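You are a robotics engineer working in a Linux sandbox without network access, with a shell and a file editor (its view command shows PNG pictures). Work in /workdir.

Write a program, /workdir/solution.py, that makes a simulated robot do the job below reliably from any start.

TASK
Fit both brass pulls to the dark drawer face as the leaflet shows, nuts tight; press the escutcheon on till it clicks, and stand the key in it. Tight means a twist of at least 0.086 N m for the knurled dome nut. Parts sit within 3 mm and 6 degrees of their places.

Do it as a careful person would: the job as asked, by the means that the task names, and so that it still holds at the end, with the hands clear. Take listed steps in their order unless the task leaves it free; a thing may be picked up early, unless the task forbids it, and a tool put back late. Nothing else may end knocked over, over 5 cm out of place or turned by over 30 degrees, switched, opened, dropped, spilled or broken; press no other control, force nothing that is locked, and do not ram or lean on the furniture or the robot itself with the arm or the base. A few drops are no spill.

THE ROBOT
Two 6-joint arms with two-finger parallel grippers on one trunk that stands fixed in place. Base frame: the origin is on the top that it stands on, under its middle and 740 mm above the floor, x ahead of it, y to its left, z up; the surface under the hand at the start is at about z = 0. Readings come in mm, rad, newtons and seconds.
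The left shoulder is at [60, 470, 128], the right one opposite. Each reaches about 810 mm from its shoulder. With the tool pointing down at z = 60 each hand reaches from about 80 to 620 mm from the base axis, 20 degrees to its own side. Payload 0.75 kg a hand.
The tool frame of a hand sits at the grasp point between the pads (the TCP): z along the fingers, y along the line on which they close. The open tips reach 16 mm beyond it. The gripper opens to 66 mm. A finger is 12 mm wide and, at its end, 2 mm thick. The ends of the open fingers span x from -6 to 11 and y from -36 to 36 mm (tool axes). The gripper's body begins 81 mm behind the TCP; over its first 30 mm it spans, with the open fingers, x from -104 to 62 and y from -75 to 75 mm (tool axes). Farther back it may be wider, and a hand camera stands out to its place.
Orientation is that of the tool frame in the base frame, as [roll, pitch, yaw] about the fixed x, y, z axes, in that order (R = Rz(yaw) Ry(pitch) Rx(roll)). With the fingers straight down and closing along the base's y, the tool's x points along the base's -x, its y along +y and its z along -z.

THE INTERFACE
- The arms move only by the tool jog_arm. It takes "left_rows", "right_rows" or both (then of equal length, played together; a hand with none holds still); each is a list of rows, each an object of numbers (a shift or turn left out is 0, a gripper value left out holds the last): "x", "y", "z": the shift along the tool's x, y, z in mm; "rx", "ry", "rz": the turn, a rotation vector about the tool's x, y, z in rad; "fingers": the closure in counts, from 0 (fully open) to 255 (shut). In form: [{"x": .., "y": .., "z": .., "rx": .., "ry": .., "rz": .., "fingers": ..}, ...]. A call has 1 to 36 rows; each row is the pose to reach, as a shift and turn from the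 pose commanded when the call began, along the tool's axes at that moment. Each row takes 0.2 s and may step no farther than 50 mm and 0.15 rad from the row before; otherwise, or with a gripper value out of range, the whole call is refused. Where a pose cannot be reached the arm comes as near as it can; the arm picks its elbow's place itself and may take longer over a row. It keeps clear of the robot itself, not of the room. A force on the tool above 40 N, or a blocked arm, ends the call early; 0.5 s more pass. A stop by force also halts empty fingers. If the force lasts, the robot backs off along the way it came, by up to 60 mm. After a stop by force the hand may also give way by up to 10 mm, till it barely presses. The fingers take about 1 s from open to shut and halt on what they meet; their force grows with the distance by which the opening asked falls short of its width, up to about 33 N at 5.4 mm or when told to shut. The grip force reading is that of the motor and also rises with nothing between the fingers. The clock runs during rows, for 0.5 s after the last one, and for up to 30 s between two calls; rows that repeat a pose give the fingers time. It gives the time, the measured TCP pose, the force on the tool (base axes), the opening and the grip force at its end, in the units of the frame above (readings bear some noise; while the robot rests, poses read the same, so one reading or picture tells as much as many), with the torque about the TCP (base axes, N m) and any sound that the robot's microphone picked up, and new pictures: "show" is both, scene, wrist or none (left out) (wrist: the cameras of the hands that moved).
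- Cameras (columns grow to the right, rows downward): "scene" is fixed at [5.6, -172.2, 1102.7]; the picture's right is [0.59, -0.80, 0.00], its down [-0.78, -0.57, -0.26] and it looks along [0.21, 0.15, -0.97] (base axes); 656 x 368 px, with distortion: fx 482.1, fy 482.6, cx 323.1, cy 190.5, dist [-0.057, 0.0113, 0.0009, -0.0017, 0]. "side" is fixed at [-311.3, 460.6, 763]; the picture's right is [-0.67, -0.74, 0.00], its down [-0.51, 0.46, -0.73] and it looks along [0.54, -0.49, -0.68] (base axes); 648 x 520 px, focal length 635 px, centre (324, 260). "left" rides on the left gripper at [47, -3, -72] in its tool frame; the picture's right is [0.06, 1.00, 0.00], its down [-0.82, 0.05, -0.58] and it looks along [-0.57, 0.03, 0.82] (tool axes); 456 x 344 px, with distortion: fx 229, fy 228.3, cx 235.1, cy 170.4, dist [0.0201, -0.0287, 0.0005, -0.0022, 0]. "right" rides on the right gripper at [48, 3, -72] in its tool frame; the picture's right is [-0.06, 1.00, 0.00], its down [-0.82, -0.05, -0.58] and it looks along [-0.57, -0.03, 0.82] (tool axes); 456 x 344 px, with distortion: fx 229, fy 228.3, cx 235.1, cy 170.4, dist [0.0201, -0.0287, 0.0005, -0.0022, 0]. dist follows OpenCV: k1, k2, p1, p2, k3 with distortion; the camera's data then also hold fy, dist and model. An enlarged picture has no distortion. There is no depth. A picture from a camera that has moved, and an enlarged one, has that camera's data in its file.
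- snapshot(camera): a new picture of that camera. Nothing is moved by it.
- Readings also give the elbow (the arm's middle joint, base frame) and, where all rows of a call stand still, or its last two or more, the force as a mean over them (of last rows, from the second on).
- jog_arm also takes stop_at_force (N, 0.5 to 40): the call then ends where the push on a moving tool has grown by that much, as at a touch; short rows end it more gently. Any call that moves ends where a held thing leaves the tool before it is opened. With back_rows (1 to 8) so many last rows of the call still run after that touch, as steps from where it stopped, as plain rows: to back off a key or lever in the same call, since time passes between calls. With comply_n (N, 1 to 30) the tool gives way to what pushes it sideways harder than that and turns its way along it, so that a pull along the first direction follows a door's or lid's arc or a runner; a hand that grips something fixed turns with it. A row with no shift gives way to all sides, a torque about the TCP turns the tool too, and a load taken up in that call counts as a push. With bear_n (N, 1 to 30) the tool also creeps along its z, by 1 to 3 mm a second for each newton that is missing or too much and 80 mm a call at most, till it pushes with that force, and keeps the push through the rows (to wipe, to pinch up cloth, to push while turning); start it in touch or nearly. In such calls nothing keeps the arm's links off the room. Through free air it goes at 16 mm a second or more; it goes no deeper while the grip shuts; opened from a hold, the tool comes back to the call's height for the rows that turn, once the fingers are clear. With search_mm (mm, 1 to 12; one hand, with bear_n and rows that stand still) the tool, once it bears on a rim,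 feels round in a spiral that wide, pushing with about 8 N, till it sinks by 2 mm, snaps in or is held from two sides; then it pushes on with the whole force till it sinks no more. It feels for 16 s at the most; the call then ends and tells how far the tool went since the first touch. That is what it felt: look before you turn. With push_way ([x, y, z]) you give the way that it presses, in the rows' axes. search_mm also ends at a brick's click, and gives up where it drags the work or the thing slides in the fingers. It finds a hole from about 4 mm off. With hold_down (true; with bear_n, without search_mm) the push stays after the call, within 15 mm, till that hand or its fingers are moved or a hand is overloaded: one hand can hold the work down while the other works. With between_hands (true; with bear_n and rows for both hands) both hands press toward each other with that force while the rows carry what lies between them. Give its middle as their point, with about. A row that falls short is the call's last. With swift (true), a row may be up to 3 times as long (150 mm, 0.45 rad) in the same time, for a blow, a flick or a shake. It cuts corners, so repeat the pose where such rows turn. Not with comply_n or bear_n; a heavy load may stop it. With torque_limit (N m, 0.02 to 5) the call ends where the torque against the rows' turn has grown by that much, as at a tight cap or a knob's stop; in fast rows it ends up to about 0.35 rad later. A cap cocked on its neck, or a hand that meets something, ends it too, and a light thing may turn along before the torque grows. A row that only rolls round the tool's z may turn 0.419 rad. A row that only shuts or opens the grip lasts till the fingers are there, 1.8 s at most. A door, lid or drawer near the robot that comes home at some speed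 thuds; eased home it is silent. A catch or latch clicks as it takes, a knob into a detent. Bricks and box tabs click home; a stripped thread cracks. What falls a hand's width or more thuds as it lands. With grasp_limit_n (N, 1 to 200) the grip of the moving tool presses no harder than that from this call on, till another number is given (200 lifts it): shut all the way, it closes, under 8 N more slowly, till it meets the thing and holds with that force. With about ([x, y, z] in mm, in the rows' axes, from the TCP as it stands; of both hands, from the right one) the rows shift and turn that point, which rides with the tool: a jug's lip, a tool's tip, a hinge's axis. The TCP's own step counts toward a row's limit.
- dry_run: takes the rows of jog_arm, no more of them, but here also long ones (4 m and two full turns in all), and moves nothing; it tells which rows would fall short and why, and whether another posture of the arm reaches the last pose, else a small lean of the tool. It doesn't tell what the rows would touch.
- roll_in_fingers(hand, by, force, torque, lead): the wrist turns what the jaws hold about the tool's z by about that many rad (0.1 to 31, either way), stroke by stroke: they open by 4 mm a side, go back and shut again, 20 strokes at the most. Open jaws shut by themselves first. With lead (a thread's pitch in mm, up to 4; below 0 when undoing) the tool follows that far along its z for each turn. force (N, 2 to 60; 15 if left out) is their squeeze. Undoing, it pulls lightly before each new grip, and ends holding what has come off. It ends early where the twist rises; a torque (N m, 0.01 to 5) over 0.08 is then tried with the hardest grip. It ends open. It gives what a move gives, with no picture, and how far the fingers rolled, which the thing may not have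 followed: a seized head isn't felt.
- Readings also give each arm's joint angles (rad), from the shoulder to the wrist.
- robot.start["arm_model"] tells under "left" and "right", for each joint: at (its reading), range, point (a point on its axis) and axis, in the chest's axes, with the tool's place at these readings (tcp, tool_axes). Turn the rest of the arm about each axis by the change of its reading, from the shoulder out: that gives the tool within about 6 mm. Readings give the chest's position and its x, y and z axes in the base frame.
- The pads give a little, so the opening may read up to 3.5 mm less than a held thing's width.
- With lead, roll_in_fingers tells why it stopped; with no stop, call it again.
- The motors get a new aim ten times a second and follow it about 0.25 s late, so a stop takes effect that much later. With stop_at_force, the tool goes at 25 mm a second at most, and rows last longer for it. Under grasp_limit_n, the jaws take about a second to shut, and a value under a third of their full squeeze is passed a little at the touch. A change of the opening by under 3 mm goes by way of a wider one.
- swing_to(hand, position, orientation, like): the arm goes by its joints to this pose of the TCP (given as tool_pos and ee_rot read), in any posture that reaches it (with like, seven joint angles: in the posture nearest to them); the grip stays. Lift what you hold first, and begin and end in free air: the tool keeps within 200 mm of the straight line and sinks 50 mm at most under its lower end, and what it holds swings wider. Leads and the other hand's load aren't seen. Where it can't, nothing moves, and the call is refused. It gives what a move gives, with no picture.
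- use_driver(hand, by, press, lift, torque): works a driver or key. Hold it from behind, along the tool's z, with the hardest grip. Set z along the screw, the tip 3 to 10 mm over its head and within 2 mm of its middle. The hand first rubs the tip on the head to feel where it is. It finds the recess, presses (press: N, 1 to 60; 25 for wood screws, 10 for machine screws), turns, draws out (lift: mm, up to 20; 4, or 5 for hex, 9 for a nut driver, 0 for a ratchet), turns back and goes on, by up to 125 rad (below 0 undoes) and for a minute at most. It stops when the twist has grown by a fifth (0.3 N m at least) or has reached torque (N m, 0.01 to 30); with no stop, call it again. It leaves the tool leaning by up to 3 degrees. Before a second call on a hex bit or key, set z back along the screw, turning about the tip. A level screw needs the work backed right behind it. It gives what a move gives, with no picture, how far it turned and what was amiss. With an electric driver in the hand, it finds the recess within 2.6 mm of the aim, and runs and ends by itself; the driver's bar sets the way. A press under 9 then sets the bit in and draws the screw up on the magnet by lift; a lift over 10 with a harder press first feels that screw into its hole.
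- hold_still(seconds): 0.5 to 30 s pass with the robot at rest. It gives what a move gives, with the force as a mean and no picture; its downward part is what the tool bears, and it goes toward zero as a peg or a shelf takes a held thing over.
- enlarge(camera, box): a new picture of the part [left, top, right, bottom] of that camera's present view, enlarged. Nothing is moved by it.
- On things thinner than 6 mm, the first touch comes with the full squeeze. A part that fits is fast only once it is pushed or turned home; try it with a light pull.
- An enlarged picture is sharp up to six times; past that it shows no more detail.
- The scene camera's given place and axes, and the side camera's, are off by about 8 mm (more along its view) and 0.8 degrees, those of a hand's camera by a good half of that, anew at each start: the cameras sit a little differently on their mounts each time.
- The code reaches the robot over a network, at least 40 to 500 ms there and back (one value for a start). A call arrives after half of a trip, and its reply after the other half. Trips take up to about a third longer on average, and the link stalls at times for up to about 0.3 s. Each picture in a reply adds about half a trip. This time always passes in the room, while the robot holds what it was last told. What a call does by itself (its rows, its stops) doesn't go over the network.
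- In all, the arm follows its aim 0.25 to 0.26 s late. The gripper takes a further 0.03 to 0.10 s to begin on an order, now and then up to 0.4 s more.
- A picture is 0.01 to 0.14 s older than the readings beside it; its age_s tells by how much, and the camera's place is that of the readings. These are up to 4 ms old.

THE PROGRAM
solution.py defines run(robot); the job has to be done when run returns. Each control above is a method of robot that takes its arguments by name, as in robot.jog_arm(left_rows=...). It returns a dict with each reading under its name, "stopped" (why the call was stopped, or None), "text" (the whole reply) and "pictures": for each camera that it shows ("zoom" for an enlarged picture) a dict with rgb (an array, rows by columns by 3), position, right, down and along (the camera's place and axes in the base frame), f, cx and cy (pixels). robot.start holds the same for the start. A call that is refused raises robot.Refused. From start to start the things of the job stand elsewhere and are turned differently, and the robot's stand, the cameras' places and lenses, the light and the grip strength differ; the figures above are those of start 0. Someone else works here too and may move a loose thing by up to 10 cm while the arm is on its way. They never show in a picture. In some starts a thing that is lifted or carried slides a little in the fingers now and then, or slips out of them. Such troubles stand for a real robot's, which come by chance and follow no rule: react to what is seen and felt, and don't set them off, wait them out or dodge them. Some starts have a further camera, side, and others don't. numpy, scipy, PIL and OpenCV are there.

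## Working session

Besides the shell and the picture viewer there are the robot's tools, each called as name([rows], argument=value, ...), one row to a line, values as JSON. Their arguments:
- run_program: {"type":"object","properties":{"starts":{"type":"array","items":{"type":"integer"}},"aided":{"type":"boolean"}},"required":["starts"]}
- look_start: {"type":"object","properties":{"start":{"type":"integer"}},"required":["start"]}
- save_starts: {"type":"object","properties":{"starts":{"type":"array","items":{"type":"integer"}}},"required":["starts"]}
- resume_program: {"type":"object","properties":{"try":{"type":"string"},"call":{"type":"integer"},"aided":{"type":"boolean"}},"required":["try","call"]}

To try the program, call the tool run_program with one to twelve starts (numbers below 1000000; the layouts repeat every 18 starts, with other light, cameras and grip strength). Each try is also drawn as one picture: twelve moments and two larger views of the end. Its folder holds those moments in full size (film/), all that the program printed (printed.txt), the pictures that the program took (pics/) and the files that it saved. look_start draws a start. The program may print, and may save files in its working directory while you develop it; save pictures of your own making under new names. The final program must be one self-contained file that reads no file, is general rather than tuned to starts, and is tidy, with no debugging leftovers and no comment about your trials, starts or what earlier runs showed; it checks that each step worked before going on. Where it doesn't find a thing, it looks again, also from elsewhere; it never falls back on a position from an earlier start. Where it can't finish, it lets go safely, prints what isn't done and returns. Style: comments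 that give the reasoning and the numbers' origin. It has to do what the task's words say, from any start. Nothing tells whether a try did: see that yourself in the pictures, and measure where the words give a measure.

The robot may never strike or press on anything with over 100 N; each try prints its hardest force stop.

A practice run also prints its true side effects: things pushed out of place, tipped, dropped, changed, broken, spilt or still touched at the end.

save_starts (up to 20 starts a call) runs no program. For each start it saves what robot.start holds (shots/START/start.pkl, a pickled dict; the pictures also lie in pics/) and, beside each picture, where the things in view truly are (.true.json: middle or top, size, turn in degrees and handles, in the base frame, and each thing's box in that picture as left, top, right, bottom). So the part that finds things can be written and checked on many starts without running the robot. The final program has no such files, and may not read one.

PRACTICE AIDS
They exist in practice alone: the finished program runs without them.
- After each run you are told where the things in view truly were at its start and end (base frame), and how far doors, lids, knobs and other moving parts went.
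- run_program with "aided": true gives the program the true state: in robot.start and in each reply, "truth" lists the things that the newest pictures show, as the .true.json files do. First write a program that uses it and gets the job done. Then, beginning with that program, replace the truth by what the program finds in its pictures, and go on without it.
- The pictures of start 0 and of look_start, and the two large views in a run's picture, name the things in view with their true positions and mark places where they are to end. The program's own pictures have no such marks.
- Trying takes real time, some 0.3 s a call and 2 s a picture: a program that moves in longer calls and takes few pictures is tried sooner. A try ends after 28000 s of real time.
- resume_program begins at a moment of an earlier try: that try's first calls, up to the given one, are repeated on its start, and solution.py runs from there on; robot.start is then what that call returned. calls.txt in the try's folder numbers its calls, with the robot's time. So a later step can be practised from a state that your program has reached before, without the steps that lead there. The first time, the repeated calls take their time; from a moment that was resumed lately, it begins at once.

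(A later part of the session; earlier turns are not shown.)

```bash
cd /workdir && cat src/60_calibration.py src/65_finding.py
```

```text
# ---------------------------------------------------------------- calibration
# The hand truly lies several degrees from where it is read, because each joint's zero
# and the camera's mount are a little off. Those errors stay the same during the job, so
# they are fitted once: the mount to the fingers' outline, the rest to the drawer face.

def finger_edges(views):
    """Outline of the open fingers. They are all that stays dark in every picture."""
    light = np.max([view.light for view in views], axis=0)
    bare = copy.copy(views[0])
    bare.hidden = np.zeros_like(bare.hidden)
    dark = opened(light < 0.52 * np.median(light[:100]), 3)
    return bare.outline(dark, image=light)


def finger_misfit(arm, edges, mount):
    """Pixels by which the edges near the tips miss the fingers' known outline."""
    right = edges[:, 0] > arm.whole.lens[0, 2]
    rims = [arm.whole.pixels(finger_rim(WIDEST, side), mount) for side in (-1, 1)]
    return np.where(right, line_distance(edges, rims[1]), line_distance(edges, rims[0]))


def fit_mount(arm, views):
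    """Sets the camera's mount from the fingers alone; gives the edges that it used."""
    edges = finger_edges(views)
    tips = arm.whole.pixels([(3, -WIDEST / 2, TIPS), (3, WIDEST / 2, TIPS)], arm.mount)
    edges = edges[np.linalg.norm(edges[:, None] - tips, axis=2).min(1) < 55]
    if len(edges) < 100:
        raise Trouble(f"the {arm.name} camera does not show its fingers")
    x, _ = robust_fit(lambda x: finger_misfit(arm, edges, arm.mount.moved(x[:3], x[3:])),
                      np.zeros(6), [6] * 3 + [0.012] * 3, [20, 12, 8, 5, 3, 2, 1, 1, 0.5, 0.5])
    arm.mount = arm.mount.moved(x[:3], x[3:])
    for view in views:
        view.camera = arm.tool_at(view.joints) @ arm.mount
        arm.hide_fingers(view, WIDEST)
    return edges


def reconcile(arm, views):
    """Makes the pictures' data agree with the position readings, and corrects the views' joints.

    The data may have the camera some millimetres along its view from its usual place.
    That error turns with the wrist, which tells it from the readings' steady bias."""
    along = arm.given_mount.R[:, 2]
    slopes = np.concatenate([np.c_[forward(view.joints).R @ along, np.eye(3)] for view in views])
    shift, *bias = np.linalg.lstsq(slopes, np.concatenate([view.bias for view in views]), rcond=None)[0]
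    arm.given_mount, arm.bias = arm.given_mount.moved(shift * along), np.array(bias)
    for view in views:
        view.joints = backward(forward(view.joints) @ Pose(p=-shift * along))


def balance_colours(arm, views):
    """Sets the camera's colour gains so that the bench, the bluest thing on it, always reads alike."""
    grid = np.stack(np.meshgrid(np.arange(-20, 700, 10.0), np.arange(-550, 551, 10.0), [0.0]), -1)
    colours = np.concatenate([rgb[plain] for rgb, plain in
                              (view.sample(view.rgb, view.pixels(grid)) for view in views)])
    colours = colours[colours.mean(1) > 70]
    colours = colours / colours[:, 1:2]
    blue = colours[:, 2] - colours[:, 0]
    arm.balance = (0.91, 1, 1.1) / np.median(colours[blue > np.median(blue)], axis=0)
    for view in views:
        view.balance = arm.balance


def face_patch(view):
    """The drawer face's pixels. Its drawings on the leaflet are far smaller."""
    mask = np.zeros(view.red.shape, np.uint8)
    for patch in patches(opened(view.red & ~view.hidden, 3), 900):
        ground = view.ground(patch, FACE_HEIGHT)
        depth = (ground - view.camera.p) @ view.camera.R[:, 2]
        area = np.sum(depth ** 3) / view.lens[0, 0] ** 2 / (view.camera.p[2] - FACE_HEIGHT)
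        if area > 7000 and np.median(ground[:, 0]) < 450:
            cv2.fillConvexPoly(mask, cv2.convexHull(np.int32(patch)), 1)
    return mask > 0


def rough_face(views):
    """The drawer face's pose to within a few centimetres."""
    points = [view.ground(np.argwhere(face_patch(view))[::20, ::-1], FACE_HEIGHT) for view in views]
    if sum(map(len, points)) < 200:
        raise Trouble("the drawer face is not in view")
    cells = np.unique(np.concatenate(points)[:, :2] // 8, axis=0) * 8 + 4
    along = np.linalg.eigh(np.cov(cells.T))[1][:, 1]
    along *= -np.sign(along[1])
    return level(*cells.mean(0), FACE_HEIGHT, np.arctan2(along[1], along[0]))


def face_edges(view, face, reach):
    """Pixels on those top edges of the face that stand out against what lies below."""
    corners = rectangle(-FACE_HALF[0], FACE_HALF[0], -FACE_HALF[1], FACE_HALF[1])
    eye, found = face.inverse()(view.camera.p)[:2], []
    for a, b in zip(corners, np.roll(corners, -1, 0)):
        outward = unit((b[1] - a[1], a[0] - b[0]))
        if (eye - a) @ outward > -5:
            continue
        flat = np.linspace(a, b, int(length(b - a) / 4))[1:-1]
        here, ahead = (view.pixels(face(np.c_[p, np.zeros(len(p))])) for p in (flat, flat + unit(b - a)))
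        normals = unit(ahead - here)[:, ::-1] * (-1, 1)
        inner, plain = view.sample(view.red, here - (reach + 2) * normals)
        points, good = view.sharpen(here[inner & plain], normals[inner & plain], reach)
        found.append(points[good])
    return np.concatenate(found) if found else np.zeros((0, 2))


def face_miss(face, camera, rays):
    seen = face.inverse() @ camera
    beyond = np.abs(np.concatenate(crossing(seen.p, rays @ seen.R.T, [0.0]), axis=1)) - FACE_HALF
    return beyond.max(1)


def calibrate(arms, views, fingers, face, rounds):
    """Fits joint offsets, mounts and the face's pose to the arms' views; gives the pose.

    rounds lists how far, in pixels, edges are sought from where they are expected;
    with None the face's whole coloured patch is used."""
    # For each arm: six joints' zeros, the mount's shift and turn, the foot's shift and lean.
    own_spread = [0.03] * 3 + [0.06, 0.04, 0.04] + [3] * 3 + [0.012] * 3 + [6, 6, 3] + [0.003] * 2
    spread = np.r_[[30, 30, 0.1], own_spread * 2]
    mounts = [arm.mount for arm in arms]
    x = np.r_[face.p[:2], face.yaw, *(np.r_[arm.offsets, np.zeros(6), arm.base.p - arm.shoulder,
                                            turn_of(arm.base.R)[:2]] for arm in arms)]
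    centre = np.r_[x[:3], np.zeros(len(x) - 3)]

    def apply(x):
        for arm, mount, own in zip(arms, mounts, x[3:].reshape(2, -1)):
            arm.offsets, arm.mount = own[:6], mount.moved(own[6:9], own[9:12])
            arm.base = Pose(p=arm.shoulder).moved(own[12:15], (*own[15:], 0))
        return level(x[0], x[1], FACE_HEIGHT, x[2])

    def sights(view, face, reach):
        """(rays, stud or None for the face's edge) for what a view shows."""
        if reach is None:
            return [(view.local_rays(thinned(view.outline(face_patch(view), 1), 60)), None)] * (view.zoom < 1.2)
        found = [(view.local_rays(face_edges(view, face, round(reach * view.zoom))), None)]
        for stud in (face.moved(face.R @ at) for at in STUDS):
            if length(stud.p - view.camera.p) < 300:
                rays = view.local_rays(view.edges("brass"))
                found.append((thinned(rays[np.abs(miss_of(STUD, stud, view.camera, rays)) < reach / 2], 40), stud))
        return [(rays, stud and face.inverse()(stud.p)) for rays, stud in found]

    def arm_misfit(n, face):
        arm, misses = arms[n], []
        for view, seen in zip(views[arm], shown[n]):
            camera = arm.tool_at(view.joints) @ arm.mount
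            for rays, stud in seen:
                miss = (face_miss(face, camera, rays) if stud is None
                        else miss_of(STUD, Pose(p=face(stud)), camera, rays))
                # As an angle, in pixels, so that far views count for less.
                misses.append(miss * 229 * np.abs(rays @ camera.R[2]) / (camera.p[2] - FACE_HEIGHT))
        return np.concatenate(misses + [finger_misfit(arm, fingers[arm], arm.mount)])

    def misfit(x):
        face = apply(x)
        keys = [x[:3].tobytes() + own.tobytes() for own in x[3:].reshape(2, -1)]
        for n, key in enumerate(keys):
            if (n, key) not in known:
                known[n, key] = arm_misfit(n, face)
        return np.concatenate([known[n, key] for n, key in enumerate(keys)])

    for reach in rounds:
        known = {}
        shown = [[[s for s in sights(view, face, reach) if len(s[0])] for view in views[arm]] for arm in arms]
        scales = [20, 12, 8, 5, 3, 2] if reach is None else [reach / 2, reach / 4, reach / 8]
        x, misses = robust_fit(misfit, x, spread, scales, centre)
        face = apply(x)
        for arm in arms:
            for view in views[arm]:
                view.camera = arm.tool_at(view.joints) @ arm.mount
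    return face, float(np.median(np.abs(misses)))


# ---------------------------------------------------------------- finding parts

class Thing:
    """Something loose: at first only a patch of metal, after a close look a known part."""

    def __init__(self, metal, points):
        self.metal, self.points = metal, thinned(points, 200)
        centre, radius = cv2.minEnclosingCircle(np.float32(points[:, :2]))
        self.place, self.size = np.r_[centre, points[:, 2].mean()], 2 * radius
        # The room that it takes. The key stands in a block 30 mm square.
        self.radius = max(radius + 4, 22 * (metal == "steel"))
        self.height = 72.0 if metal == "steel" else self.place[2] + (6 if self.size < 28 else 20)
        self.kind, self.pose, self.views = None, None, []
        self.next = False       # whether it is already on its way

    @classmethod
    def known(cls, kind, pose, views=()):
        thing = cls(kind.metal, pose(kind.shine(pose.R[2]).cloud))
        thing.kind, thing.pose, thing.views = kind, pose, list(views)
        thing.height = pose(kind.shape.cloud)[:, 2].max() + 2
        return thing

    def may_be(self, kind):
        """A patch may show only a piece of a part, be smeared by parallax, or be two parts."""
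        if self.kind or self.metal != kind.metal:
            return self.kind is kind
        return kind is KEY or 0.45 * kind.size < self.size < 2 * kind.size + 8

    def gaps(self, other):
        """How far each of the other's points is from it, as seen from above."""
        return np.linalg.norm(other.points[:, None, :2] - self.points[:, :2], axis=2).min(1)

    def covers(self, other):
        """Whether most of the other lies within a centimetre of it, as parallax may put it."""
        return self.metal == other.metal and np.median(self.gaps(other)) < 10

    def overhangs(self, other):
        return self.kind in FLAT and self.place[2] > other.place[2] + 4 and self.gaps(other).min() < 3


def metal_patches(view):
    """(metal, the height at which it is likely to lie, pixels) in a wide picture."""
    for patch in patches(closed(view.faint_brass & ~view.hidden, 3), 25):
        yield "brass", 10.0, patch
    # Steel is grey like paper and stains, but the key alone stands over brown wood.
    for patch in patches(view.steel & ~view.hidden, 25):
        around = thinned(patch, 100)[:, None] + ring(0, 0, 5, 8)
        brown, plain = view.sample(view.brown, around)
        beside = plain & ~view.sample(view.grey, around)[0]
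        if len(patch) < 1000 and beside.any() and brown[beside].mean() > 0.8:
            yield "steel", 55.0, patch


def sightings(views, room):
    """The loose things in the survey's pictures, each from its best picture."""
    found = []
    for view in views:
        border = grown(view.hidden, 3)
        border[:3] = border[-3:] = border[:, :3] = border[:, -3:] = True
        for metal, height, patch in metal_patches(view):
            if room.at(room.board, view.ground([patch.mean(0)], FACE_HEIGHT))[0]:
                height += FACE_HEIGHT - 4
            thing = Thing(metal, view.ground(patch, height))
            steepness = -unit(thing.place - view.camera.p)[2]
            if (steepness > 0.55 and 8 < thing.size < 230 and room.at(room.open, thing.place)
                    and room.in_sight(view.camera.p, thing.place, room.fixed)):
                found.append((steepness - border[patch[:, 1], patch[:, 0]].any(), thing))
    things = []
    for _, thing in sorted(found, key=lambda item: -item[0]):
        if not any(other.covers(thing) for other in things):
            things.append(thing)
    return things


def rough_poses(kind, views, patch):
    """The likeliest poses of such a part in a patch, for each way up that it may lie.

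    The pictures are laid on level planes, where they coincide at the part's own
    height, and its silhouettes are slid over them."""
    cell, silhouettes = kind.silhouettes
    place, slack = patch.place, int(max(25, (patch.size - kind.size) / 2 + 12) / cell)
    steps = np.arange(-slack - len(silhouettes[0]) // 2, slack + len(silhouettes[0]) // 2 + 1) * cell
    plane = np.stack(np.meshgrid(steps + place[0], steps + place[1], [0.0], indexing="ij"), -1)[:, :, 0]
    best = [(-1.0, None)] * len(silhouettes)
    for height in np.arange(max(place[2] - 15, 2), place[2] + 18, 4):
        shown = [view.sample(view.mask(kind.metal), view.pixels(plane + UP * height)) for view in views]
        seen = sum(plain for _, plain in shown)
        laid = np.float32(sum((metal - 0.5) * plain for metal, plain in shown) / np.maximum(seen, 1))
        for n, (axes, silhouette) in enumerate(zip(kind.attitudes, silhouettes)):
            _, match, _, (column, row) = cv2.minMaxLoc(cv2.matchTemplate(laid, silhouette, cv2.TM_CCORR))
            if match > best[n][0]:
                middle = np.r_[place[:2] + (np.array([row, column]) - slack) * cell, height]
                best[n] = match, Pose(axes, middle - axes @ middle_of(kind.shine(axes[2])))
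    best.sort(key=lambda item: -item[0])
    poses = [pose for match, pose in best if match > max(0.6 * best[0][0], 0.2)]
    return sum(([pose for pose in poses if abs(pose.tilt - tilt) < 0.1][:3]
                for tilt in {round(pose.tilt, 2) for pose in poses}), [])


def floors_under(kind, pose, views, face):
    """The heights that a small part may rest at, by the colour round it."""
    if np.all(np.abs(face.inverse()(pose.p)[:2]) < FACE_HALF) and pose.p[2] > 25:
        return [FACE_HEIGHT]
    around = pose(kind.middle) + np.c_[ring(0, 0, kind.size / 2 + 3), np.full(24, -6)]
    shown = [view.sample(view.brown, view.pixels(around)) for view in views]
    brown = np.concatenate([value[plain] for value, plain in shown] + [[0.5]]).mean()
    return [0.0] * bool(brown < 0.75) + [TRAY_HEIGHT, REST_HEIGHT] * bool(brown > 0.25)


def identify(kinds, views, patch, face):
    """(score, kind, pose) for the part in a patch; the score is that of agreement()."""
    def rated(kind, pose):
        if not kind.round:
            lean = 0.06 if kind is KEY else 0.2
            pose = refined(kind, pose, views, [4, 4, 4, lean, lean, 0.2], [5, 3, 2, 1, 0.7])
            return agreement(kind, pose, views), kind, pose
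        # Round parts lie square, but may have any heading.
        pose = refined(kind, pose, views, [3, 3, 3, 0.02, 0.02, 0.3], [3, 1.5, 0.8])
        # From above, a collar on its head differs only in being 5 mm lower.
        afloat = np.abs(kind.lowest(pose) - np.array(floors_under(kind, pose, views, face))).min()
        doubt = 0.05 * max(afloat - 1.5, 0) + 0.08 * (0.3 < pose.tilt < 1.2)     # leaning is rare
        doubt += 0.1 * (kind is NUT and pose.tilt < 1 and shows_knurl(pose, views))
        return agreement(kind, pose, views) - doubt, kind, pose

    found = [rated(kind, pose) for kind in kinds for pose in rough_poses(kind, views, patch)]
    score, kind, pose = max(found, key=lambda item: item[0], default=(0.0, None, None))
    if kind in FLAT and score < 0.85:
        # One that leans on a tray's edge is too far from level for the fit to get there.
        middle = pose(kind.middle)
        leaning = [turn(np.r_[way, 0]) @ turn(UP * pose.yaw) for way in ring(0, 0, 0.4, 6)]
        found += [rated(kind, Pose(axes, middle - axes @ kind.middle)) for axes in leaning]
    return max(found, key=lambda item: item[0], default=(0.0, None, None))


def shows_knurl(pose, views):
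    """Whether a nut lies on its side, which its outline hardly tells. Its knurl then shows
    on top as streaks. Across them the light changes over four times as abruptly as in
    most directions; on the dome it is about twice at most."""
    patch = np.moveaxis(np.mgrid[-3:3.1:0.5, -4:4.1:0.25, 0:1], 0, -1)[:, :, 0]
    ratios = []
    for view in views:
        turned = [pose(NUT.middle) + patch @ (view.camera.R @ axes).T for axes in turned_round(36)[:18]]
        light = np.log(view.sample(view.light, view.pixels(turned))[0] + 1).mean(1)
        changes = np.abs(light[:, 6:] - 2 * light[:, 3:-3] + light[:, :-6]).mean(1)
        ratios.append(changes.max() / (np.median(changes) + 1e-6))
    return np.mean(ratios) > 3.1


def shows_lugs(pose, views):
    """Whether a plate lies face up. Along its length the light changes abruptly at the
    lugs, by about a fifth; on the plain back it changes by under a twentieth."""
    patch = np.moveaxis(np.mgrid[-3.5:4:0.5, -2:2.5:0.5, 0:1], 0, -1)
    shown = [view.sample(view.light, view.pixels(pose(patch + lug))) for view, lug in product(views, LUGS)]
    changes = [np.abs(light[4:] - 2 * light[2:-2] + light[:-4]).mean() / light.mean()
               for light, plain in shown if plain.all()]
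    return not changes or np.median(changes) > 0.08


def shows_keyway(pose, views):
    """How well the dark hole in the block's top suits a key that stands so.

    The key leans in it, so the hole may be 3 mm from where the bow puts it."""
    x, y = np.mgrid[-10:10.1:0.5, -16:16.1:0.5]
    pattern = np.float32(np.clip(-KEYWAY(x, y), -0.5, 0.5) * (KEYWAY(x, y) < 2.5))[6:-6, 6:-6]
    darkness = np.zeros(x.shape, np.float32)
    for view in views:
        pixels = view.pixels(pose(np.stack([x, y, np.full(x.shape, 17.0)], -1)))
        light, plain = view.sample(view.light, pixels)
        plain &= miss_of(KEY.shining[0], pose, view.camera, view.local_rays(pixels)).reshape(x.shape) > 1
        darkness += plain * np.clip(3 - 4 * light / np.median(light), -1, 1)
    return cv2.matchTemplate(darkness, pattern, cv2.TM_CCORR).max()


def oriented(kind, pose, views):
    """Settles what the outline leaves open: a plate's face, and the side of the key's bit."""
    if kind is KEY:
        return max(pose, pose @ ABOUT_FACE, key=lambda either: shows_keyway(either, views))
    return pose @ OVER if kind is PLATE and not shows_lugs(pose, views) else pose


def in_hand(kind, pose, view, axes, pivot):
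    """(score, pose) of a held part that is about at that pose; axes are the tool's.

    The pads fix it across their faces, but it may slide and turn between them."""
    if kind is not KEY:
        turning = [0.01, 0.03, 0.001] if kind.round else [0.02, 0.04, 0.05]
        pose = refined(kind, pose, [view], [2.5, 1, 1.5] + turning, [4, 2, 1, 0.7], axes, pivot)
        return agreement(kind, pose, [view]), pose
    # Held by two points of its bow, the key swings easily and may have gone far.
    # Its bit is now in plain view, which has the last word on which side that is.
    fits = []
    for swing, either in product((-0.24, -0.12, 0, 0.12, 0.24), (pose, pose @ ABOUT_FACE)):
        R = turn(axes[:, 1] * swing) @ either.R
        fit = Pose(R, pose(pivot) - R @ pivot)
        for reaches in ([5, 3, 2], [2, 1, 0.7]):
            fit = refined(WHOLE_KEY, fit, [view], [2, 0.7, 1.5, 0.06, 0.1, 0.08], reaches, axes, pivot)
        fits.append((agreement(WHOLE_KEY, fit, [view]), fit))
    return max(fits, key=lambda item: item[0])
```

```bash
cd /workdir && cat src/70_plans.py
```

```text
# ---------------------------------------------------------------- choosing grips

class Hold:
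    """How a kind of part is held, and how it goes to its seat. All in mm.

    tips: where the middle of the fingertips goes, in the part's axes. The pads close
    along the part's y, and on flat parts reach a little below the underside.
    across: that point's x in the tool frame; the pads' middle is at 3.2, but a nut
    has to sit on the wrist's axis.
    opening, release: the gaps for taking it and for letting go.
    shut: the range of gaps that read with it held, which is its width less the pads' give.
    entry: how far above its seat it first meets the studs, lugs, pins or keyhole.
    spare: how much higher the tips may stop and still have a firm hold.
    others: further grips for a flat part whose usual one is barred, as (x, y, heading)."""

    def __init__(self, tips, across, opening, release, shut, entry, spare, others=()):
        self.tips, self.point = np.array(tips, float), np.array([across, 0, TIPS])
        self.opening, self.release, self.shut, self.entry = opening, release, shut, entry
        self.spare, self.others = spare, others

    def holds(self, gap):
        return self.shut[0] < gap < self.shut[1]


HOLDS = {PLATE: Hold((0, 2, -2), 3.2, 64, 60, (23, 53), 21, 2.6,
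                     [(-21.5, 2.3, 0), (21.5, 2.3, 0), (-43, 1.4, 0), (43, 1.4, 0)]),
         BAIL: Hold((0, -38, -3.3), 3.2, 21, 18, (1, 9.5), 4, 3.2,
                    [(-17.5, -38, 0), (17.5, -38, 0), (-31, -24.5, np.pi / 2), (31, -24.5, np.pi / 2)]),
         COLLAR: Hold((0, 0, 5), 2.2, 34, 28, (9.5, 18.5), 19, 4),
         NUT: Hold((0, 0, 0.7), 0.0, 32, 24, (11, 15), 6.5, 4),
         ESCUTCHEON: Hold((0, 1.4, -1.2), 3.2, 58, 52, (34, 50), 5.5, 2, [(0, 0, np.pi / 2)]),
         KEY: Hold((0, 0, BOW_MIDDLE), 3.2, 44, 40, (21, 28), 19.6, 5)}

# The hand tips this far about its closing line before its body comes near the bench.
TILTS = (-0.62, -0.55, -0.45, -0.25, 0.0, 0.25, 0.5, 0.62, 0.7, 0.77)
# With a plate that hangs from it by one end, the hand is high enough to tip much farther.
OVERTURNING = (1.35, 1.5)
# Where the round parts' widest band is, and how far from upright parts still fall upright:
# collar and nut would tip over at 27 and 51 degrees, going by their base and centre of mass.
WAIST = {COLLAR: 8.9, NUT: 5.0}
RIGHTS_ITSELF = {COLLAR: 0.26, NUT: 0.46, PLATE: 1.2, BAIL: 0.5, ESCUTCHEON: 0.5}
ASTRIDE = 5.0           # the fingers' gap for sliding a part
NUT_SWING = 2.7         # the wrist rolls this far to either side of its middle


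def placed(axes, point, place):
    """The pose with these axes that has its point at the place."""
    return Pose(axes, place - axes @ point)


def lowest_tip(tool, gap):
    return tool(finger_points(gap, [0]))[:, 2].min()


def between_pads(kind, held):
    """y and z of what lies between the pads, of a part that has this pose in the tool frame."""
    x, y, z = held(kind.shape.cloud).T
    between = (np.abs(x - 3.2) < 6) & (np.abs(y) < HOLDS[kind].opening / 2)
    return y[between], z[between]


def opening_for(kind, held):
    """The gap for taking a part so. A plate is narrower toward its ends."""
    needed = 2 * np.abs(between_pads(kind, held)[0]).max(initial=0) + 13
    return min(HOLDS[kind].opening, needed if kind is PLATE else np.inf)


def bite(kind, held):
    """How far both pads reach down past the places where they meet the part."""
    y, z = between_pads(kind, held)
    return TIPS - max(z[y > y.max() - 0.3].min(), z[y < y.min() + 0.3].min()) if len(y) else 0.0


def sunk(kind, pose, tool):
    """How far the open fingertips would be in the bench, tray or drawer face under a part."""
    lowest = kind.lowest(pose)
    floor = max(height for height in (0, TRAY_HEIGHT, FACE_HEIGHT) if height < max(lowest, 0) + 3)
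    return (lowest if lowest < floor + 3 else floor) - lowest_tip(tool, opening_for(kind, tool.inverse() @ pose))


def square_grips(kind, pose):
    """The (cost, tool pose) of every hold in which a part that lies so can be fitted."""
    hold = HOLDS[kind]
    if kind is KEY:
        # Across the bow, with the tips 6 mm past its middle, so that the camera has the
        # key's whole outline. Tipping the hand adds to the reach.
        return [(4 * abs(tilt), placed(pose.R @ hand_axes(yaw, tilt), hold.point - 6 * UP, pose(hold.tips)))
                for yaw in (0, np.pi) for tilt in (0, -0.2, -0.35, -0.45, -0.55, -0.65)]
    if not kind.round:
        return [(0, placed(pose.R @ hand_axes(yaw, 0), hold.point, pose(hold.tips)))
                for yaw in (0, np.pi) if pose.tilt < 1]
    return [(0, placed(hand_axes(yaw, 0), hold.point, pose(hold.tips))) for yaw in AROUND if pose.tilt < 0.2]


def tipped_grips(kind, pose):
    """The same for holds that only serve to move a part on the bench.

    The hand tips about its closing line: to lean away from the mast or the leaflet,
    or to turn over a part that is not upright. Where there is no room for that, the
    fingers take the part at another place or heading, or the hand leans a little
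    along its closing line."""
    hold = HOLDS[kind]
    if kind is KEY:
        return []
    if not kind.round:
        found, pose = [], pose @ OVER if pose.tilt > 2 else pose
        tips = [(tilt, 0) for tilt in TILTS[:7]] + [(0, lean) for lean in (-0.2, -0.13, 0.13, 0.2)]
        # A part that leans is taken with the hand more level than it, so that the upper
        # finger is sure to reach it. A sheet's lower edge is then squeezed toward the
        # fingertip, so for sheets it is by 3 degrees only.
        shares = [0] if pose.tilt < 0.12 else [0, 0.5, 1] if kind is BAIL else [0.05 / pose.tilt]
        for (x, y, heading), yaw, (tilt, lean), share in product(
                [(*hold.tips[:2], 0), *hold.others], (0, np.pi), tips, shares):
            axes = (turn(share * turn_of(aligning(pose.R[:, 2], UP))) @ pose.R
                    @ hand_axes(yaw + heading, tilt) @ turn(X_AXIS * lean))
            tool = placed(axes, (3.2 + 3 * np.sign(tilt), 0, TIPS), pose((x, y, hold.tips[2])))
            found.append((3 * abs(tilt) + (6 + 60 * pose.tilt) * abs(lean) + (x / 25) ** 2 + 0.3 * share,
                          tool.raised(-abs(axes[:, 1] @ pose.R[:, 2]) * hold.shut[1] / 2)))
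        return found
    heading = angle_about(UP, X_AXIS, pose.R[:, 2])
    if 0.2 < pose.tilt < 2.9:
        turns = [(0, heading + yaw, tilt) for yaw in (0, np.pi) for tilt in TILTS]
        turns += [(5, heading + yaw, 0) for yaw in np.radians([-135, -90, -45, 45, 90, 135])]
    else:
        turns = [(0, yaw, tilt) for yaw in AROUND for tilt in TILTS]
    return [(cost + 3 * abs(tilt), waist_grip(kind, pose, yaw, tilt)) for cost, yaw, tilt in turns]


def cramped_grips(kind, pose):
    """The same for a round part in a nook, drawn at random. The part may be 2.5 mm off the
    middle of the 10 mm pads, and 5 mm nearer to one of them, which leaves it 3 mm of room."""
    return [(3 * abs(tilt) + abs(x) + abs(y) / 3, waist_grip(kind, pose, yaw, tilt, x, y))
            for yaw, tilt, x, y in DICE.uniform(-1, 1, (2000 * kind.round, 4)) * (np.pi, 0.6, 2.5, 5)]


def waist_grip(kind, pose, yaw, tilt, x=0.0, y=0.0):
    """The tool's pose with the fingertips 4 mm past a round part's waist, if the ground lets them."""
    tool = placed(hand_axes(yaw, tilt), (3.2 + x, y, TIPS - 4), pose(UP * WAIST[kind]))
    return tool.raised(max(kind.lowest(pose) + 1 - lowest_tip(tool, 0), 0))


def is_square(held):
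    """Whether a part's top faces the palm, going by its pose in the tool frame."""
    return angle_between(held.R[:, 2], -UP) < 0.2


def clutter(thing, tool):
    """How unlike the ground round the part it looks where the fingertips would land."""
    landing = tool(finger_points(HOLDS[thing.kind].opening, [0]))
    around = thing.place + np.c_[ring(0, 0, thing.radius), np.zeros(24)]
    costs = [0.0]
    for view in thing.views:
        (usual, _), (found, plain) = (view.sample(view.hues, view.pixels(p)) for p in (around, landing))
        costs += list(np.abs(found - np.median(usual, axis=0)).sum(1)[plain])
    return 6 * float(np.mean(costs))


def ways_to_take(room, arms, thing, grips):
    """The (cost, arm, tool pose) of those grips that an arm can get."""
    kind, hold, ways = thing.kind, HOLDS[thing.kind], []
    for cost, tool in grips(kind, thing.pose):
        if kind is not KEY:             # which would be in its own way
            tool = tool.raised(max(sunk(kind, thing.pose, tool), 0))
            cost += room.finger_squeeze(tool, (hold.opening, hold.shut[0])) + clutter(thing, tool)
        if kind in FLAT:
            depth = bite(kind, tool.inverse() @ thing.pose)
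            cost += np.inf if depth < 0.8 else 4 * max(1.6 - depth, 0)
        if cost < np.inf and not room.spurns(tool):
            ways += [(cost + room.squeeze(arm, tool, 20), arm, tool) for arm in arms]
    return [way for way in ways if way[0] < np.inf]


def seating(arm, kind, held, seat):
    """The tool's pose that has the part, held so in the tool frame, on its seat."""
    if not kind.round:
        return seat @ held.inverse()
    heading = angle_about(UP, X_AXIS, seat.p - arm.shoulder)
    return placed(hand_axes(heading + NUT_SWING * (kind is NUT), 0), held.p, seat.p)


def direct_plan(room, thing, ways, seats):
    """The best (cost, arm, tool pose, seat) that takes a part straight to a seat, or None."""
    kind, plans = thing.kind, []
    for (cost, arm, tool), seat in product(ways, seats):
        there = seating(arm, kind, tool.inverse() @ thing.pose, seat)
        cost += room.squeeze(arm, there, HOLDS[kind].entry + 10) + length(seat.p - thing.place) / 50
        plans.append((cost, arm, tool, seat))
    return min((plan for plan in plans if plan[0] < np.inf), key=lambda plan: plan[0], default=None)


def sliding_plan(room, arms, kind, pose):
    """The best (arm, tool pose, shift) for drawing a part out of a nook where the open
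    fingers do not fit. The nearly shut fingertips rest on its top, astride its highest point."""
    cloud = pose(kind.shape.cloud)
    top = pose(UP * WAIST[kind] if kind.round else HOLDS[kind].tips)
    top[2] = cloud[np.linalg.norm((cloud - top)[:, :2], axis=1) < 5, 2].max()
    core = 0.6 * thinned(cloud, 60) + 0.4 * pose(kind.middle)       # its rim may touch a wall already
    shifts = []
    for shift in np.c_[ring(0, 0, 30, 12), np.zeros(12)]:
        if room.at(room.close, np.linspace(core, core + shift, 6)[1:]).max() < cloud[:, 2].min() + 4:
            ways = ways_to_take(room, arms, Thing.known(kind, pose.moved(shift)), tipped_grips)
            shifts.append((50 / (len(ways) + 2) + 40 / (room.at(room.space, top + shift) + 5), shift))
    plans = []
    for (cost, shift), facing, tilt, lean, ahead in product(
            shifts, (1, -1), np.arange(-5, 6) * 0.12, np.arange(-3, 4) * 0.14, (-2, 0, 2)):
        # Friction alone does not draw it, so the hand goes along its closing line.
        axes = hand_axes(angle_about(UP, Y_AXIS, facing * shift), tilt) @ turn(X_AXIS * lean)
        tool = placed(axes, PADS_MIDDLE + ahead * X_AXIS, top)
        cost += 10 * (abs(tilt) + abs(lean)) + abs(ahead) + 3 * DICE.random()
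        squeeze = sum(room.finger_squeeze(end, [ASTRIDE]) for end in (tool, tool.moved(shift)))
        if squeeze < 7:     # the fingers may brush a wall, but must not come down on top of it
            plans.append((cost + squeeze, tool, shift))
    plans = [(cost + room.squeeze(arm, tool, 20) + room.squeeze(arm, tool.moved(shift), 20), arm, tool, shift)
             for cost, tool, shift in sorted(plans, key=lambda plan: plan[0])[:600]
             for arm in arms if room.approach_squeeze(arm, tool, ASTRIDE) < 2]
    cost, *plan = min(plans, key=lambda plan: plan[0], default=[np.inf])
    if cost == np.inf:
        raise Trouble(f"there is no way to get at the {kind.name}")
    return plan


def fallen(kind, pose):
    """How a part comes to lie when let go on the bench, or None if that is uncertain."""
    tilt = 0.0 if pose.tilt < RIGHTS_ITSELF[kind] else np.pi / 2 if kind.round else np.pi
    if tilt and abs(pose.tilt - tilt) > 0.26:
        return None
    axis = pose.R[:, 2]
    wanted = unit(axis * (1, 1, 0)) * np.sin(tilt) + UP * np.cos(tilt)
    points = pose(kind.shape.cloud)
    edge = points[points[:, 2].argmin()]        # that it tips about
    lying = placed(aligning(axis, wanted) @ pose.R, pose.inverse()(edge), edge)
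    return lying.raised(-kind.lowest(lying))


def setting_tilts(kind):
    return TILTS + OVERTURNING * (kind is PLATE)


def moves_left(room, arms, thing, seats):
    """About how many more times a part has to be set down before it can be fitted."""
    if thing.pose.tilt < 0.2:
        ways = ways_to_take(room, arms, thing, square_grips)
        plan = direct_plan(room, thing, ways, seats)
        # Nearer the line between the arms, the other one is likelier to take over.
        return plan[0] / 20 if plan else 1 + abs(thing.place[1]) / 1000 + 0.5 * (not ways)
    righting = [cost for cost, _, tool in ways_to_take(room, arms, thing, tipped_grips)
                for tilt in (TILTS[0], setting_tilts(thing.kind)[-1])
                if angle_between(hand_axes(0, tilt) @ tool.R.T @ thing.pose.R[:, 2], UP) < RIGHTS_ITSELF[thing.kind]]
    return 2 + min(righting, default=20) / 20


def resting_plan(room, arms, kind, choices, seats):
    """The best (arm, choice's index, tool pose) for setting a part down on the bare bench.

    choices lists (cost, arm, the part's pose in the tool frame). This serves to pass a
    part to the other arm and to right one that lies on its side or its head. Places and
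    turns are drawn at random, more of the places from where both arms reach."""
    roomy = np.min([np.hypot(room.x - arm.shoulder[0], room.y - arm.shoulder[1]) for arm in arms], axis=0) > 230
    spots = room.cells[roomy & (room.space > 20) & (room.x > 90) & (room.x < 560) & (np.abs(room.y) < 480)]
    odds = np.where((np.abs(spots[:, 1]) < 100) & (spots[:, 0] < 400), 8.0, 1.0)
    groups = {}         # by how the part comes to lie
    for (index, (cost, arm, held)), tilt in product(enumerate(choices), setting_tilts(kind)):
        pose = Pose(hand_axes(0, tilt)) @ held
        lying = fallen(kind, pose)
        if lying and not (tilt and is_square(held)):
            cost += 6 * abs(lying.tilt - pose.tilt) + abs(tilt)
            groups.setdefault(round(lying.tilt), []).append((cost, index, tilt))
    cloud = thinned(kind.shape.cloud, 80)
    fingers = finger_points(HOLDS[kind].opening, (0, 12))
    for steps, group in sorted(groups.items()) if len(spots) else []:
        drawn, plans = [], []
        for spot in DICE.choice(spots, 4000, p=odds / odds.sum()):
            cost, index, tilt = group[DICE.integers(len(group))]
            _, arm, held = choices[index]
            tool = placed(hand_axes(DICE.uniform(-np.pi, np.pi), tilt), held(kind.middle), spot)
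            points = tool(np.r_[held(cloud), fingers])
            tool, free = tool.raised(-points[:, 2].min()), room.at(room.space, points).min()
            lying = free > 8 and arm.reaches(tool) and fallen(kind, tool @ held)
            if lying and room.at(room.space, lying(cloud)).min() > 8:
                drawn.append((cost + 25 / min(free, 35), index, tool, lying))
        for cost, index, tool, lying in sorted(drawn, key=lambda item: item[0] + abs(item[2].p[1]) / 100):
            arm = choices[index][1]
            cost += room.squeeze(arm, tool, 20)
            if cost < np.inf:
                left = moves_left(room, arms, Thing.known(kind, lying), seats)
                plans.append((left + cost / 20, arm, index, tool))
                if len(plans) >= 250 or sum(plan[0] < steps + 0.9 for plan in plans) >= 20:
                    break
        if plans:
            return min(plans, key=lambda plan: plan[0])[1:]
    raise Trouble(f"there is no way to take the {kind.name} and set it down")
```

```bash
cd /workdir && cat src/80_job.py
```

```text
# ---------------------------------------------------------------- knowing the bench

# Poses for the survey, as for fanned(). Between them the two hands see the whole bench.
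# They stay above anything on it, and the upper arm never leans back toward the wall.
SWEEP = [(15, 330, 240, 12), (8, 450, 235, 10), (40, 460, 235, 10), (68, 450, 225, 10),
         (58, 320, 240, 12), (75, 230, 260, 25), (96, 258, 255, 16), (0, 230, 260, 25)]
PARKED = (5, 300, 240, 10)
# Calibration views of the studs, as (wrist roll, tilt, distance). Most are close to the
# postures used in fitting; the tilted and far ones tell the joints' errors apart.
STUDIES = [(0, 0, 170), (0, 0.3, 230), (1.2, -0.25, 180), (1.2, 0, 170), (2.5, 0, 175), (1.6, 0.3, 260),
           (0, -0.3, 200), (-1.2, 0, 170), (-1.6, 0.3, 240), (-2.5, 0, 175)]


class Bench:
    """The two arms, the drawer face and the loose things, as far as they are known."""

    def __init__(self, robot):
        self.sounds = []        # all that the microphone has picked up, word by word
        self.arms = [Arm(robot, name, self.sounds) for name in ("left", "right")]
        self.room = Room(self.arms)
        self.face = None
        self.things = []
        self.fitted = []        # (kind, pose) of the parts on the drawer face

    def park(self, arm):
        if length(arm.tool.p - fanned(arm, *PARKED).p) > 30:
            self.room.go(arm, fanned(arm, *PARKED), rest=0)

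    def use(self, arm):
        """Only one arm is ever over the middle of the bench."""
        for other in self.arms:
            if other is not arm:
                self.park(other)
        return arm

    def refurnish(self):
        self.room.furnish([(thing.place, thing.radius, thing.height) for thing in self.things])

    def sweep(self, arm, shift=0.0):
        """The survey's pictures from one hand, with the headings shifted by some degrees."""
        views = []
        self.use(arm).grip(WIDEST)
        for heading, *rest in SWEEP:
            pose = fanned(arm, heading + shift, *rest)
            if self.room.admits(arm, pose):
                self.room.go(arm, pose)
                views.append(arm.look())
        return views

    def study(self, arm):
        """Wide and enlarged pictures of the studs that the arm can work on."""
        places = [self.face((x, 4, 10)) for x in (-105, 105)]
        places = [place for place in places if length((place - arm.shoulder)[:2]) < 610]
        views = []
        self.use(arm)
        for n, (roll, tilt, distance) in enumerate(STUDIES):
            for place in np.roll(places, n, axis=0):
                heading = angle_about(UP, X_AXIS, place - arm.shoulder)
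                pose = sighting_pose(arm, place, heading + roll, tilt, distance)
                if self.room.admits(arm, pose):
                    self.room.go(arm, pose)
                    views += [arm.look(), arm.look(place, 130)]
                    break
        return views

    def learn(self):
        """Surveys the bench, and calibrates both arms against the drawer face."""
        for arm in self.arms:
            arm.anchor()
            self.park(arm)
        survey = {arm: self.sweep(arm) for arm in self.arms}
        fingers = {arm: fit_mount(arm, survey[arm]) for arm in self.arms}
        for arm in self.arms:
            balance_colours(arm, survey[arm])
        everything = sum(survey.values(), [])
        self.face, _ = calibrate(self.arms, survey, fingers, rough_face(everything), [None])
        self.room.chart(everything, self.face)
        self.things = sightings(everything, self.room)
        self.refurnish()
        views = {arm: survey[arm] + self.study(arm) for arm in self.arms[::-1]}
        for arm in self.arms:
            reconcile(arm, views[arm])
        self.face, misfit = calibrate(self.arms, views, fingers, self.face, [None, 6, 4, 3, 2])
        if misfit > 1:
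            raise Trouble("the pictures of the drawer face do not agree with one another")
        self.room.chart(everything, self.face)
        self.take_stock(everything)
        self.room.open |= self.room.board       # from now on, a part might fall there

    def fixed_brass(self):
        """Points on the studs, the escutcheon's pins and the parts that are fitted."""
        pins = [KEYHOLE + (x, 0, z) for x in (-16, 16) for z in (1, PIN_HEIGHT)]
        return np.concatenate([self.face(np.r_[pins, *(STUDS + UP * z for z in range(2, 22, 3))])]
                              + [pose(kind.shape.cloud) for kind, pose in self.fitted])

    def known_brass(self):
        loose = [thing.pose(thing.kind.shape.cloud) for thing in self.things if thing.pose and thing.metal == "brass"]
        return np.concatenate([self.fixed_brass()] + loose)

    def screened(self, view):
        """The view with the known brass left out, as it would merge with that of a part beside it."""
        mask = np.zeros(view.hidden.shape, np.uint8)
        points = self.known_brass()
        for pixel, reach in zip(view.pixels(points), np.linalg.norm(points - view.camera.p, axis=1)):
            cv2.circle(mask, np.int32(pixel).tolist(), int(3.8 * view.lens[0, 0] / reach) + 2, 1, -1)
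        view.hidden = view.hidden | (mask > 0)
        return view

    def look(self, arm, point=None, size=0.0, metal="brass"):
        view = arm.look(point, size)
        return self.screened(view) if metal == "brass" else view

    def take_stock(self, views):
        self.things = []        # so that only the fixed brass is screened
        self.things = sightings([self.screened(view) for view in views], self.room)
        self.refurnish()
        # Gloves and stains can pass for steel, and would be given the tall key's berth.
        for thing in sorted(self.things, key=lambda thing: -thing.size):
            if thing.metal == "steel" and thing in self.things:
                if any(other.kind is KEY for other in self.things):
                    self.things.remove(thing)
                else:
                    self.examine(thing)
        self.refurnish()

    def survey(self):
        """Looks the whole bench over again, from other places than before."""
        shift = DICE.uniform(-8, 8)
        self.take_stock([view for arm in self.arms for view in self.sweep(arm, shift)])

    def approach(self, thing, tilt):
        """Takes the nearest arm that can see the thing to one viewpoint; gives both."""
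        for arm in sorted(self.arms, key=lambda arm: length(arm.shoulder - thing.place)):
            poses = viewpoints(self.room, arm, thing.place, thing.size, tilt)
            if poses:
                if self.use(arm).gap < WIDEST - 3:
                    arm.grip(WIDEST)
                self.room.go(arm, poses[0])
                return arm, poses[1]
        raise Trouble("neither arm can get a view of it")

    def sighted(self, view, thing, within):
        """The patches in a wide picture that are near a thing and not known as other things."""
        others = [other for other in self.things if other is not thing and not other.pose]
        return [seen for seen in sightings([view], self.room)
                if seen.metal == thing.metal and length(seen.place - thing.place) < within
                and not any(other.covers(seen) for other in others)]

    def examine(self, thing):
        """Finds out from close by what a thing is and how it lies, or else forgets it."""
        seen, part = thing, None
        for attempt, tilt in enumerate((0.25 if thing.metal == "steel" else 0.1, 0.4, -0.15)):
            arm, second = self.approach(seen, tilt)
            expected, wide = seen.place, self.look(arm)
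            seen = min(self.sighted(wide, thing, 130), default=None,      # it may have been moved by 10 cm
                       key=lambda seen: length(seen.place - thing.place) - seen.size / 2)
            if seen is None:
                if not thing.kind:
                    break
                seen = thing
            elif length(seen.place - expected) < 35:
                field = max(seen.size + 35, 70)
                views = [self.look(arm, seen.place, field)]
                self.room.go(arm, second)
                views.append(self.look(arm, seen.place, field))
                score, kind, pose = identify([kind for kind in HOLDS if seen.may_be(kind)], views, seen, self.face)
                # A neighbour's brass spoils some of a plate's outline, but nothing else fits the rest.
                if score > 0.7 - 0.08 * attempt * (kind is PLATE):
                    part = Thing.known(kind, oriented(kind, pose, views), views)
                    part.next = thing.next
                    break
        self.things = [other for other in self.things
                       if other is not thing and not (part and part.covers(other) and not other.pose)]
        self.things += [part] if part else []
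        # What is left of the patch beside the part is another one that touches it.
        rest = self.sighted(self.screened(wide), seen, seen.size / 2) if part and part.kind is not KEY else []
        self.things += rest
        self.refurnish()
        for other in rest:
            if other in self.things:
                self.examine(other)

    def find(self, kind):
        """A loose part of that kind, with its pose known.

        The one farthest to the side comes first: those in the middle, which either arm
        can take, are best kept for the seats that are left over."""
        for attempt in range(3):
            while True:
                likely = [thing for thing in self.things if thing.may_be(kind)]
                # A bail's thin wire may have shown in pieces only.
                likely = likely or [thing for thing in self.things if not thing.kind and thing.metal == kind.metal]
                if not likely:
                    break
                thing = max(likely, key=lambda thing: abs(thing.place[1]) + 1000 * thing.next)
                if thing.pose:
                    return thing
                self.examine(thing)
            if attempt < 2:
                self.survey()
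        raise Missing(f"no {kind.name} is to be found")
```

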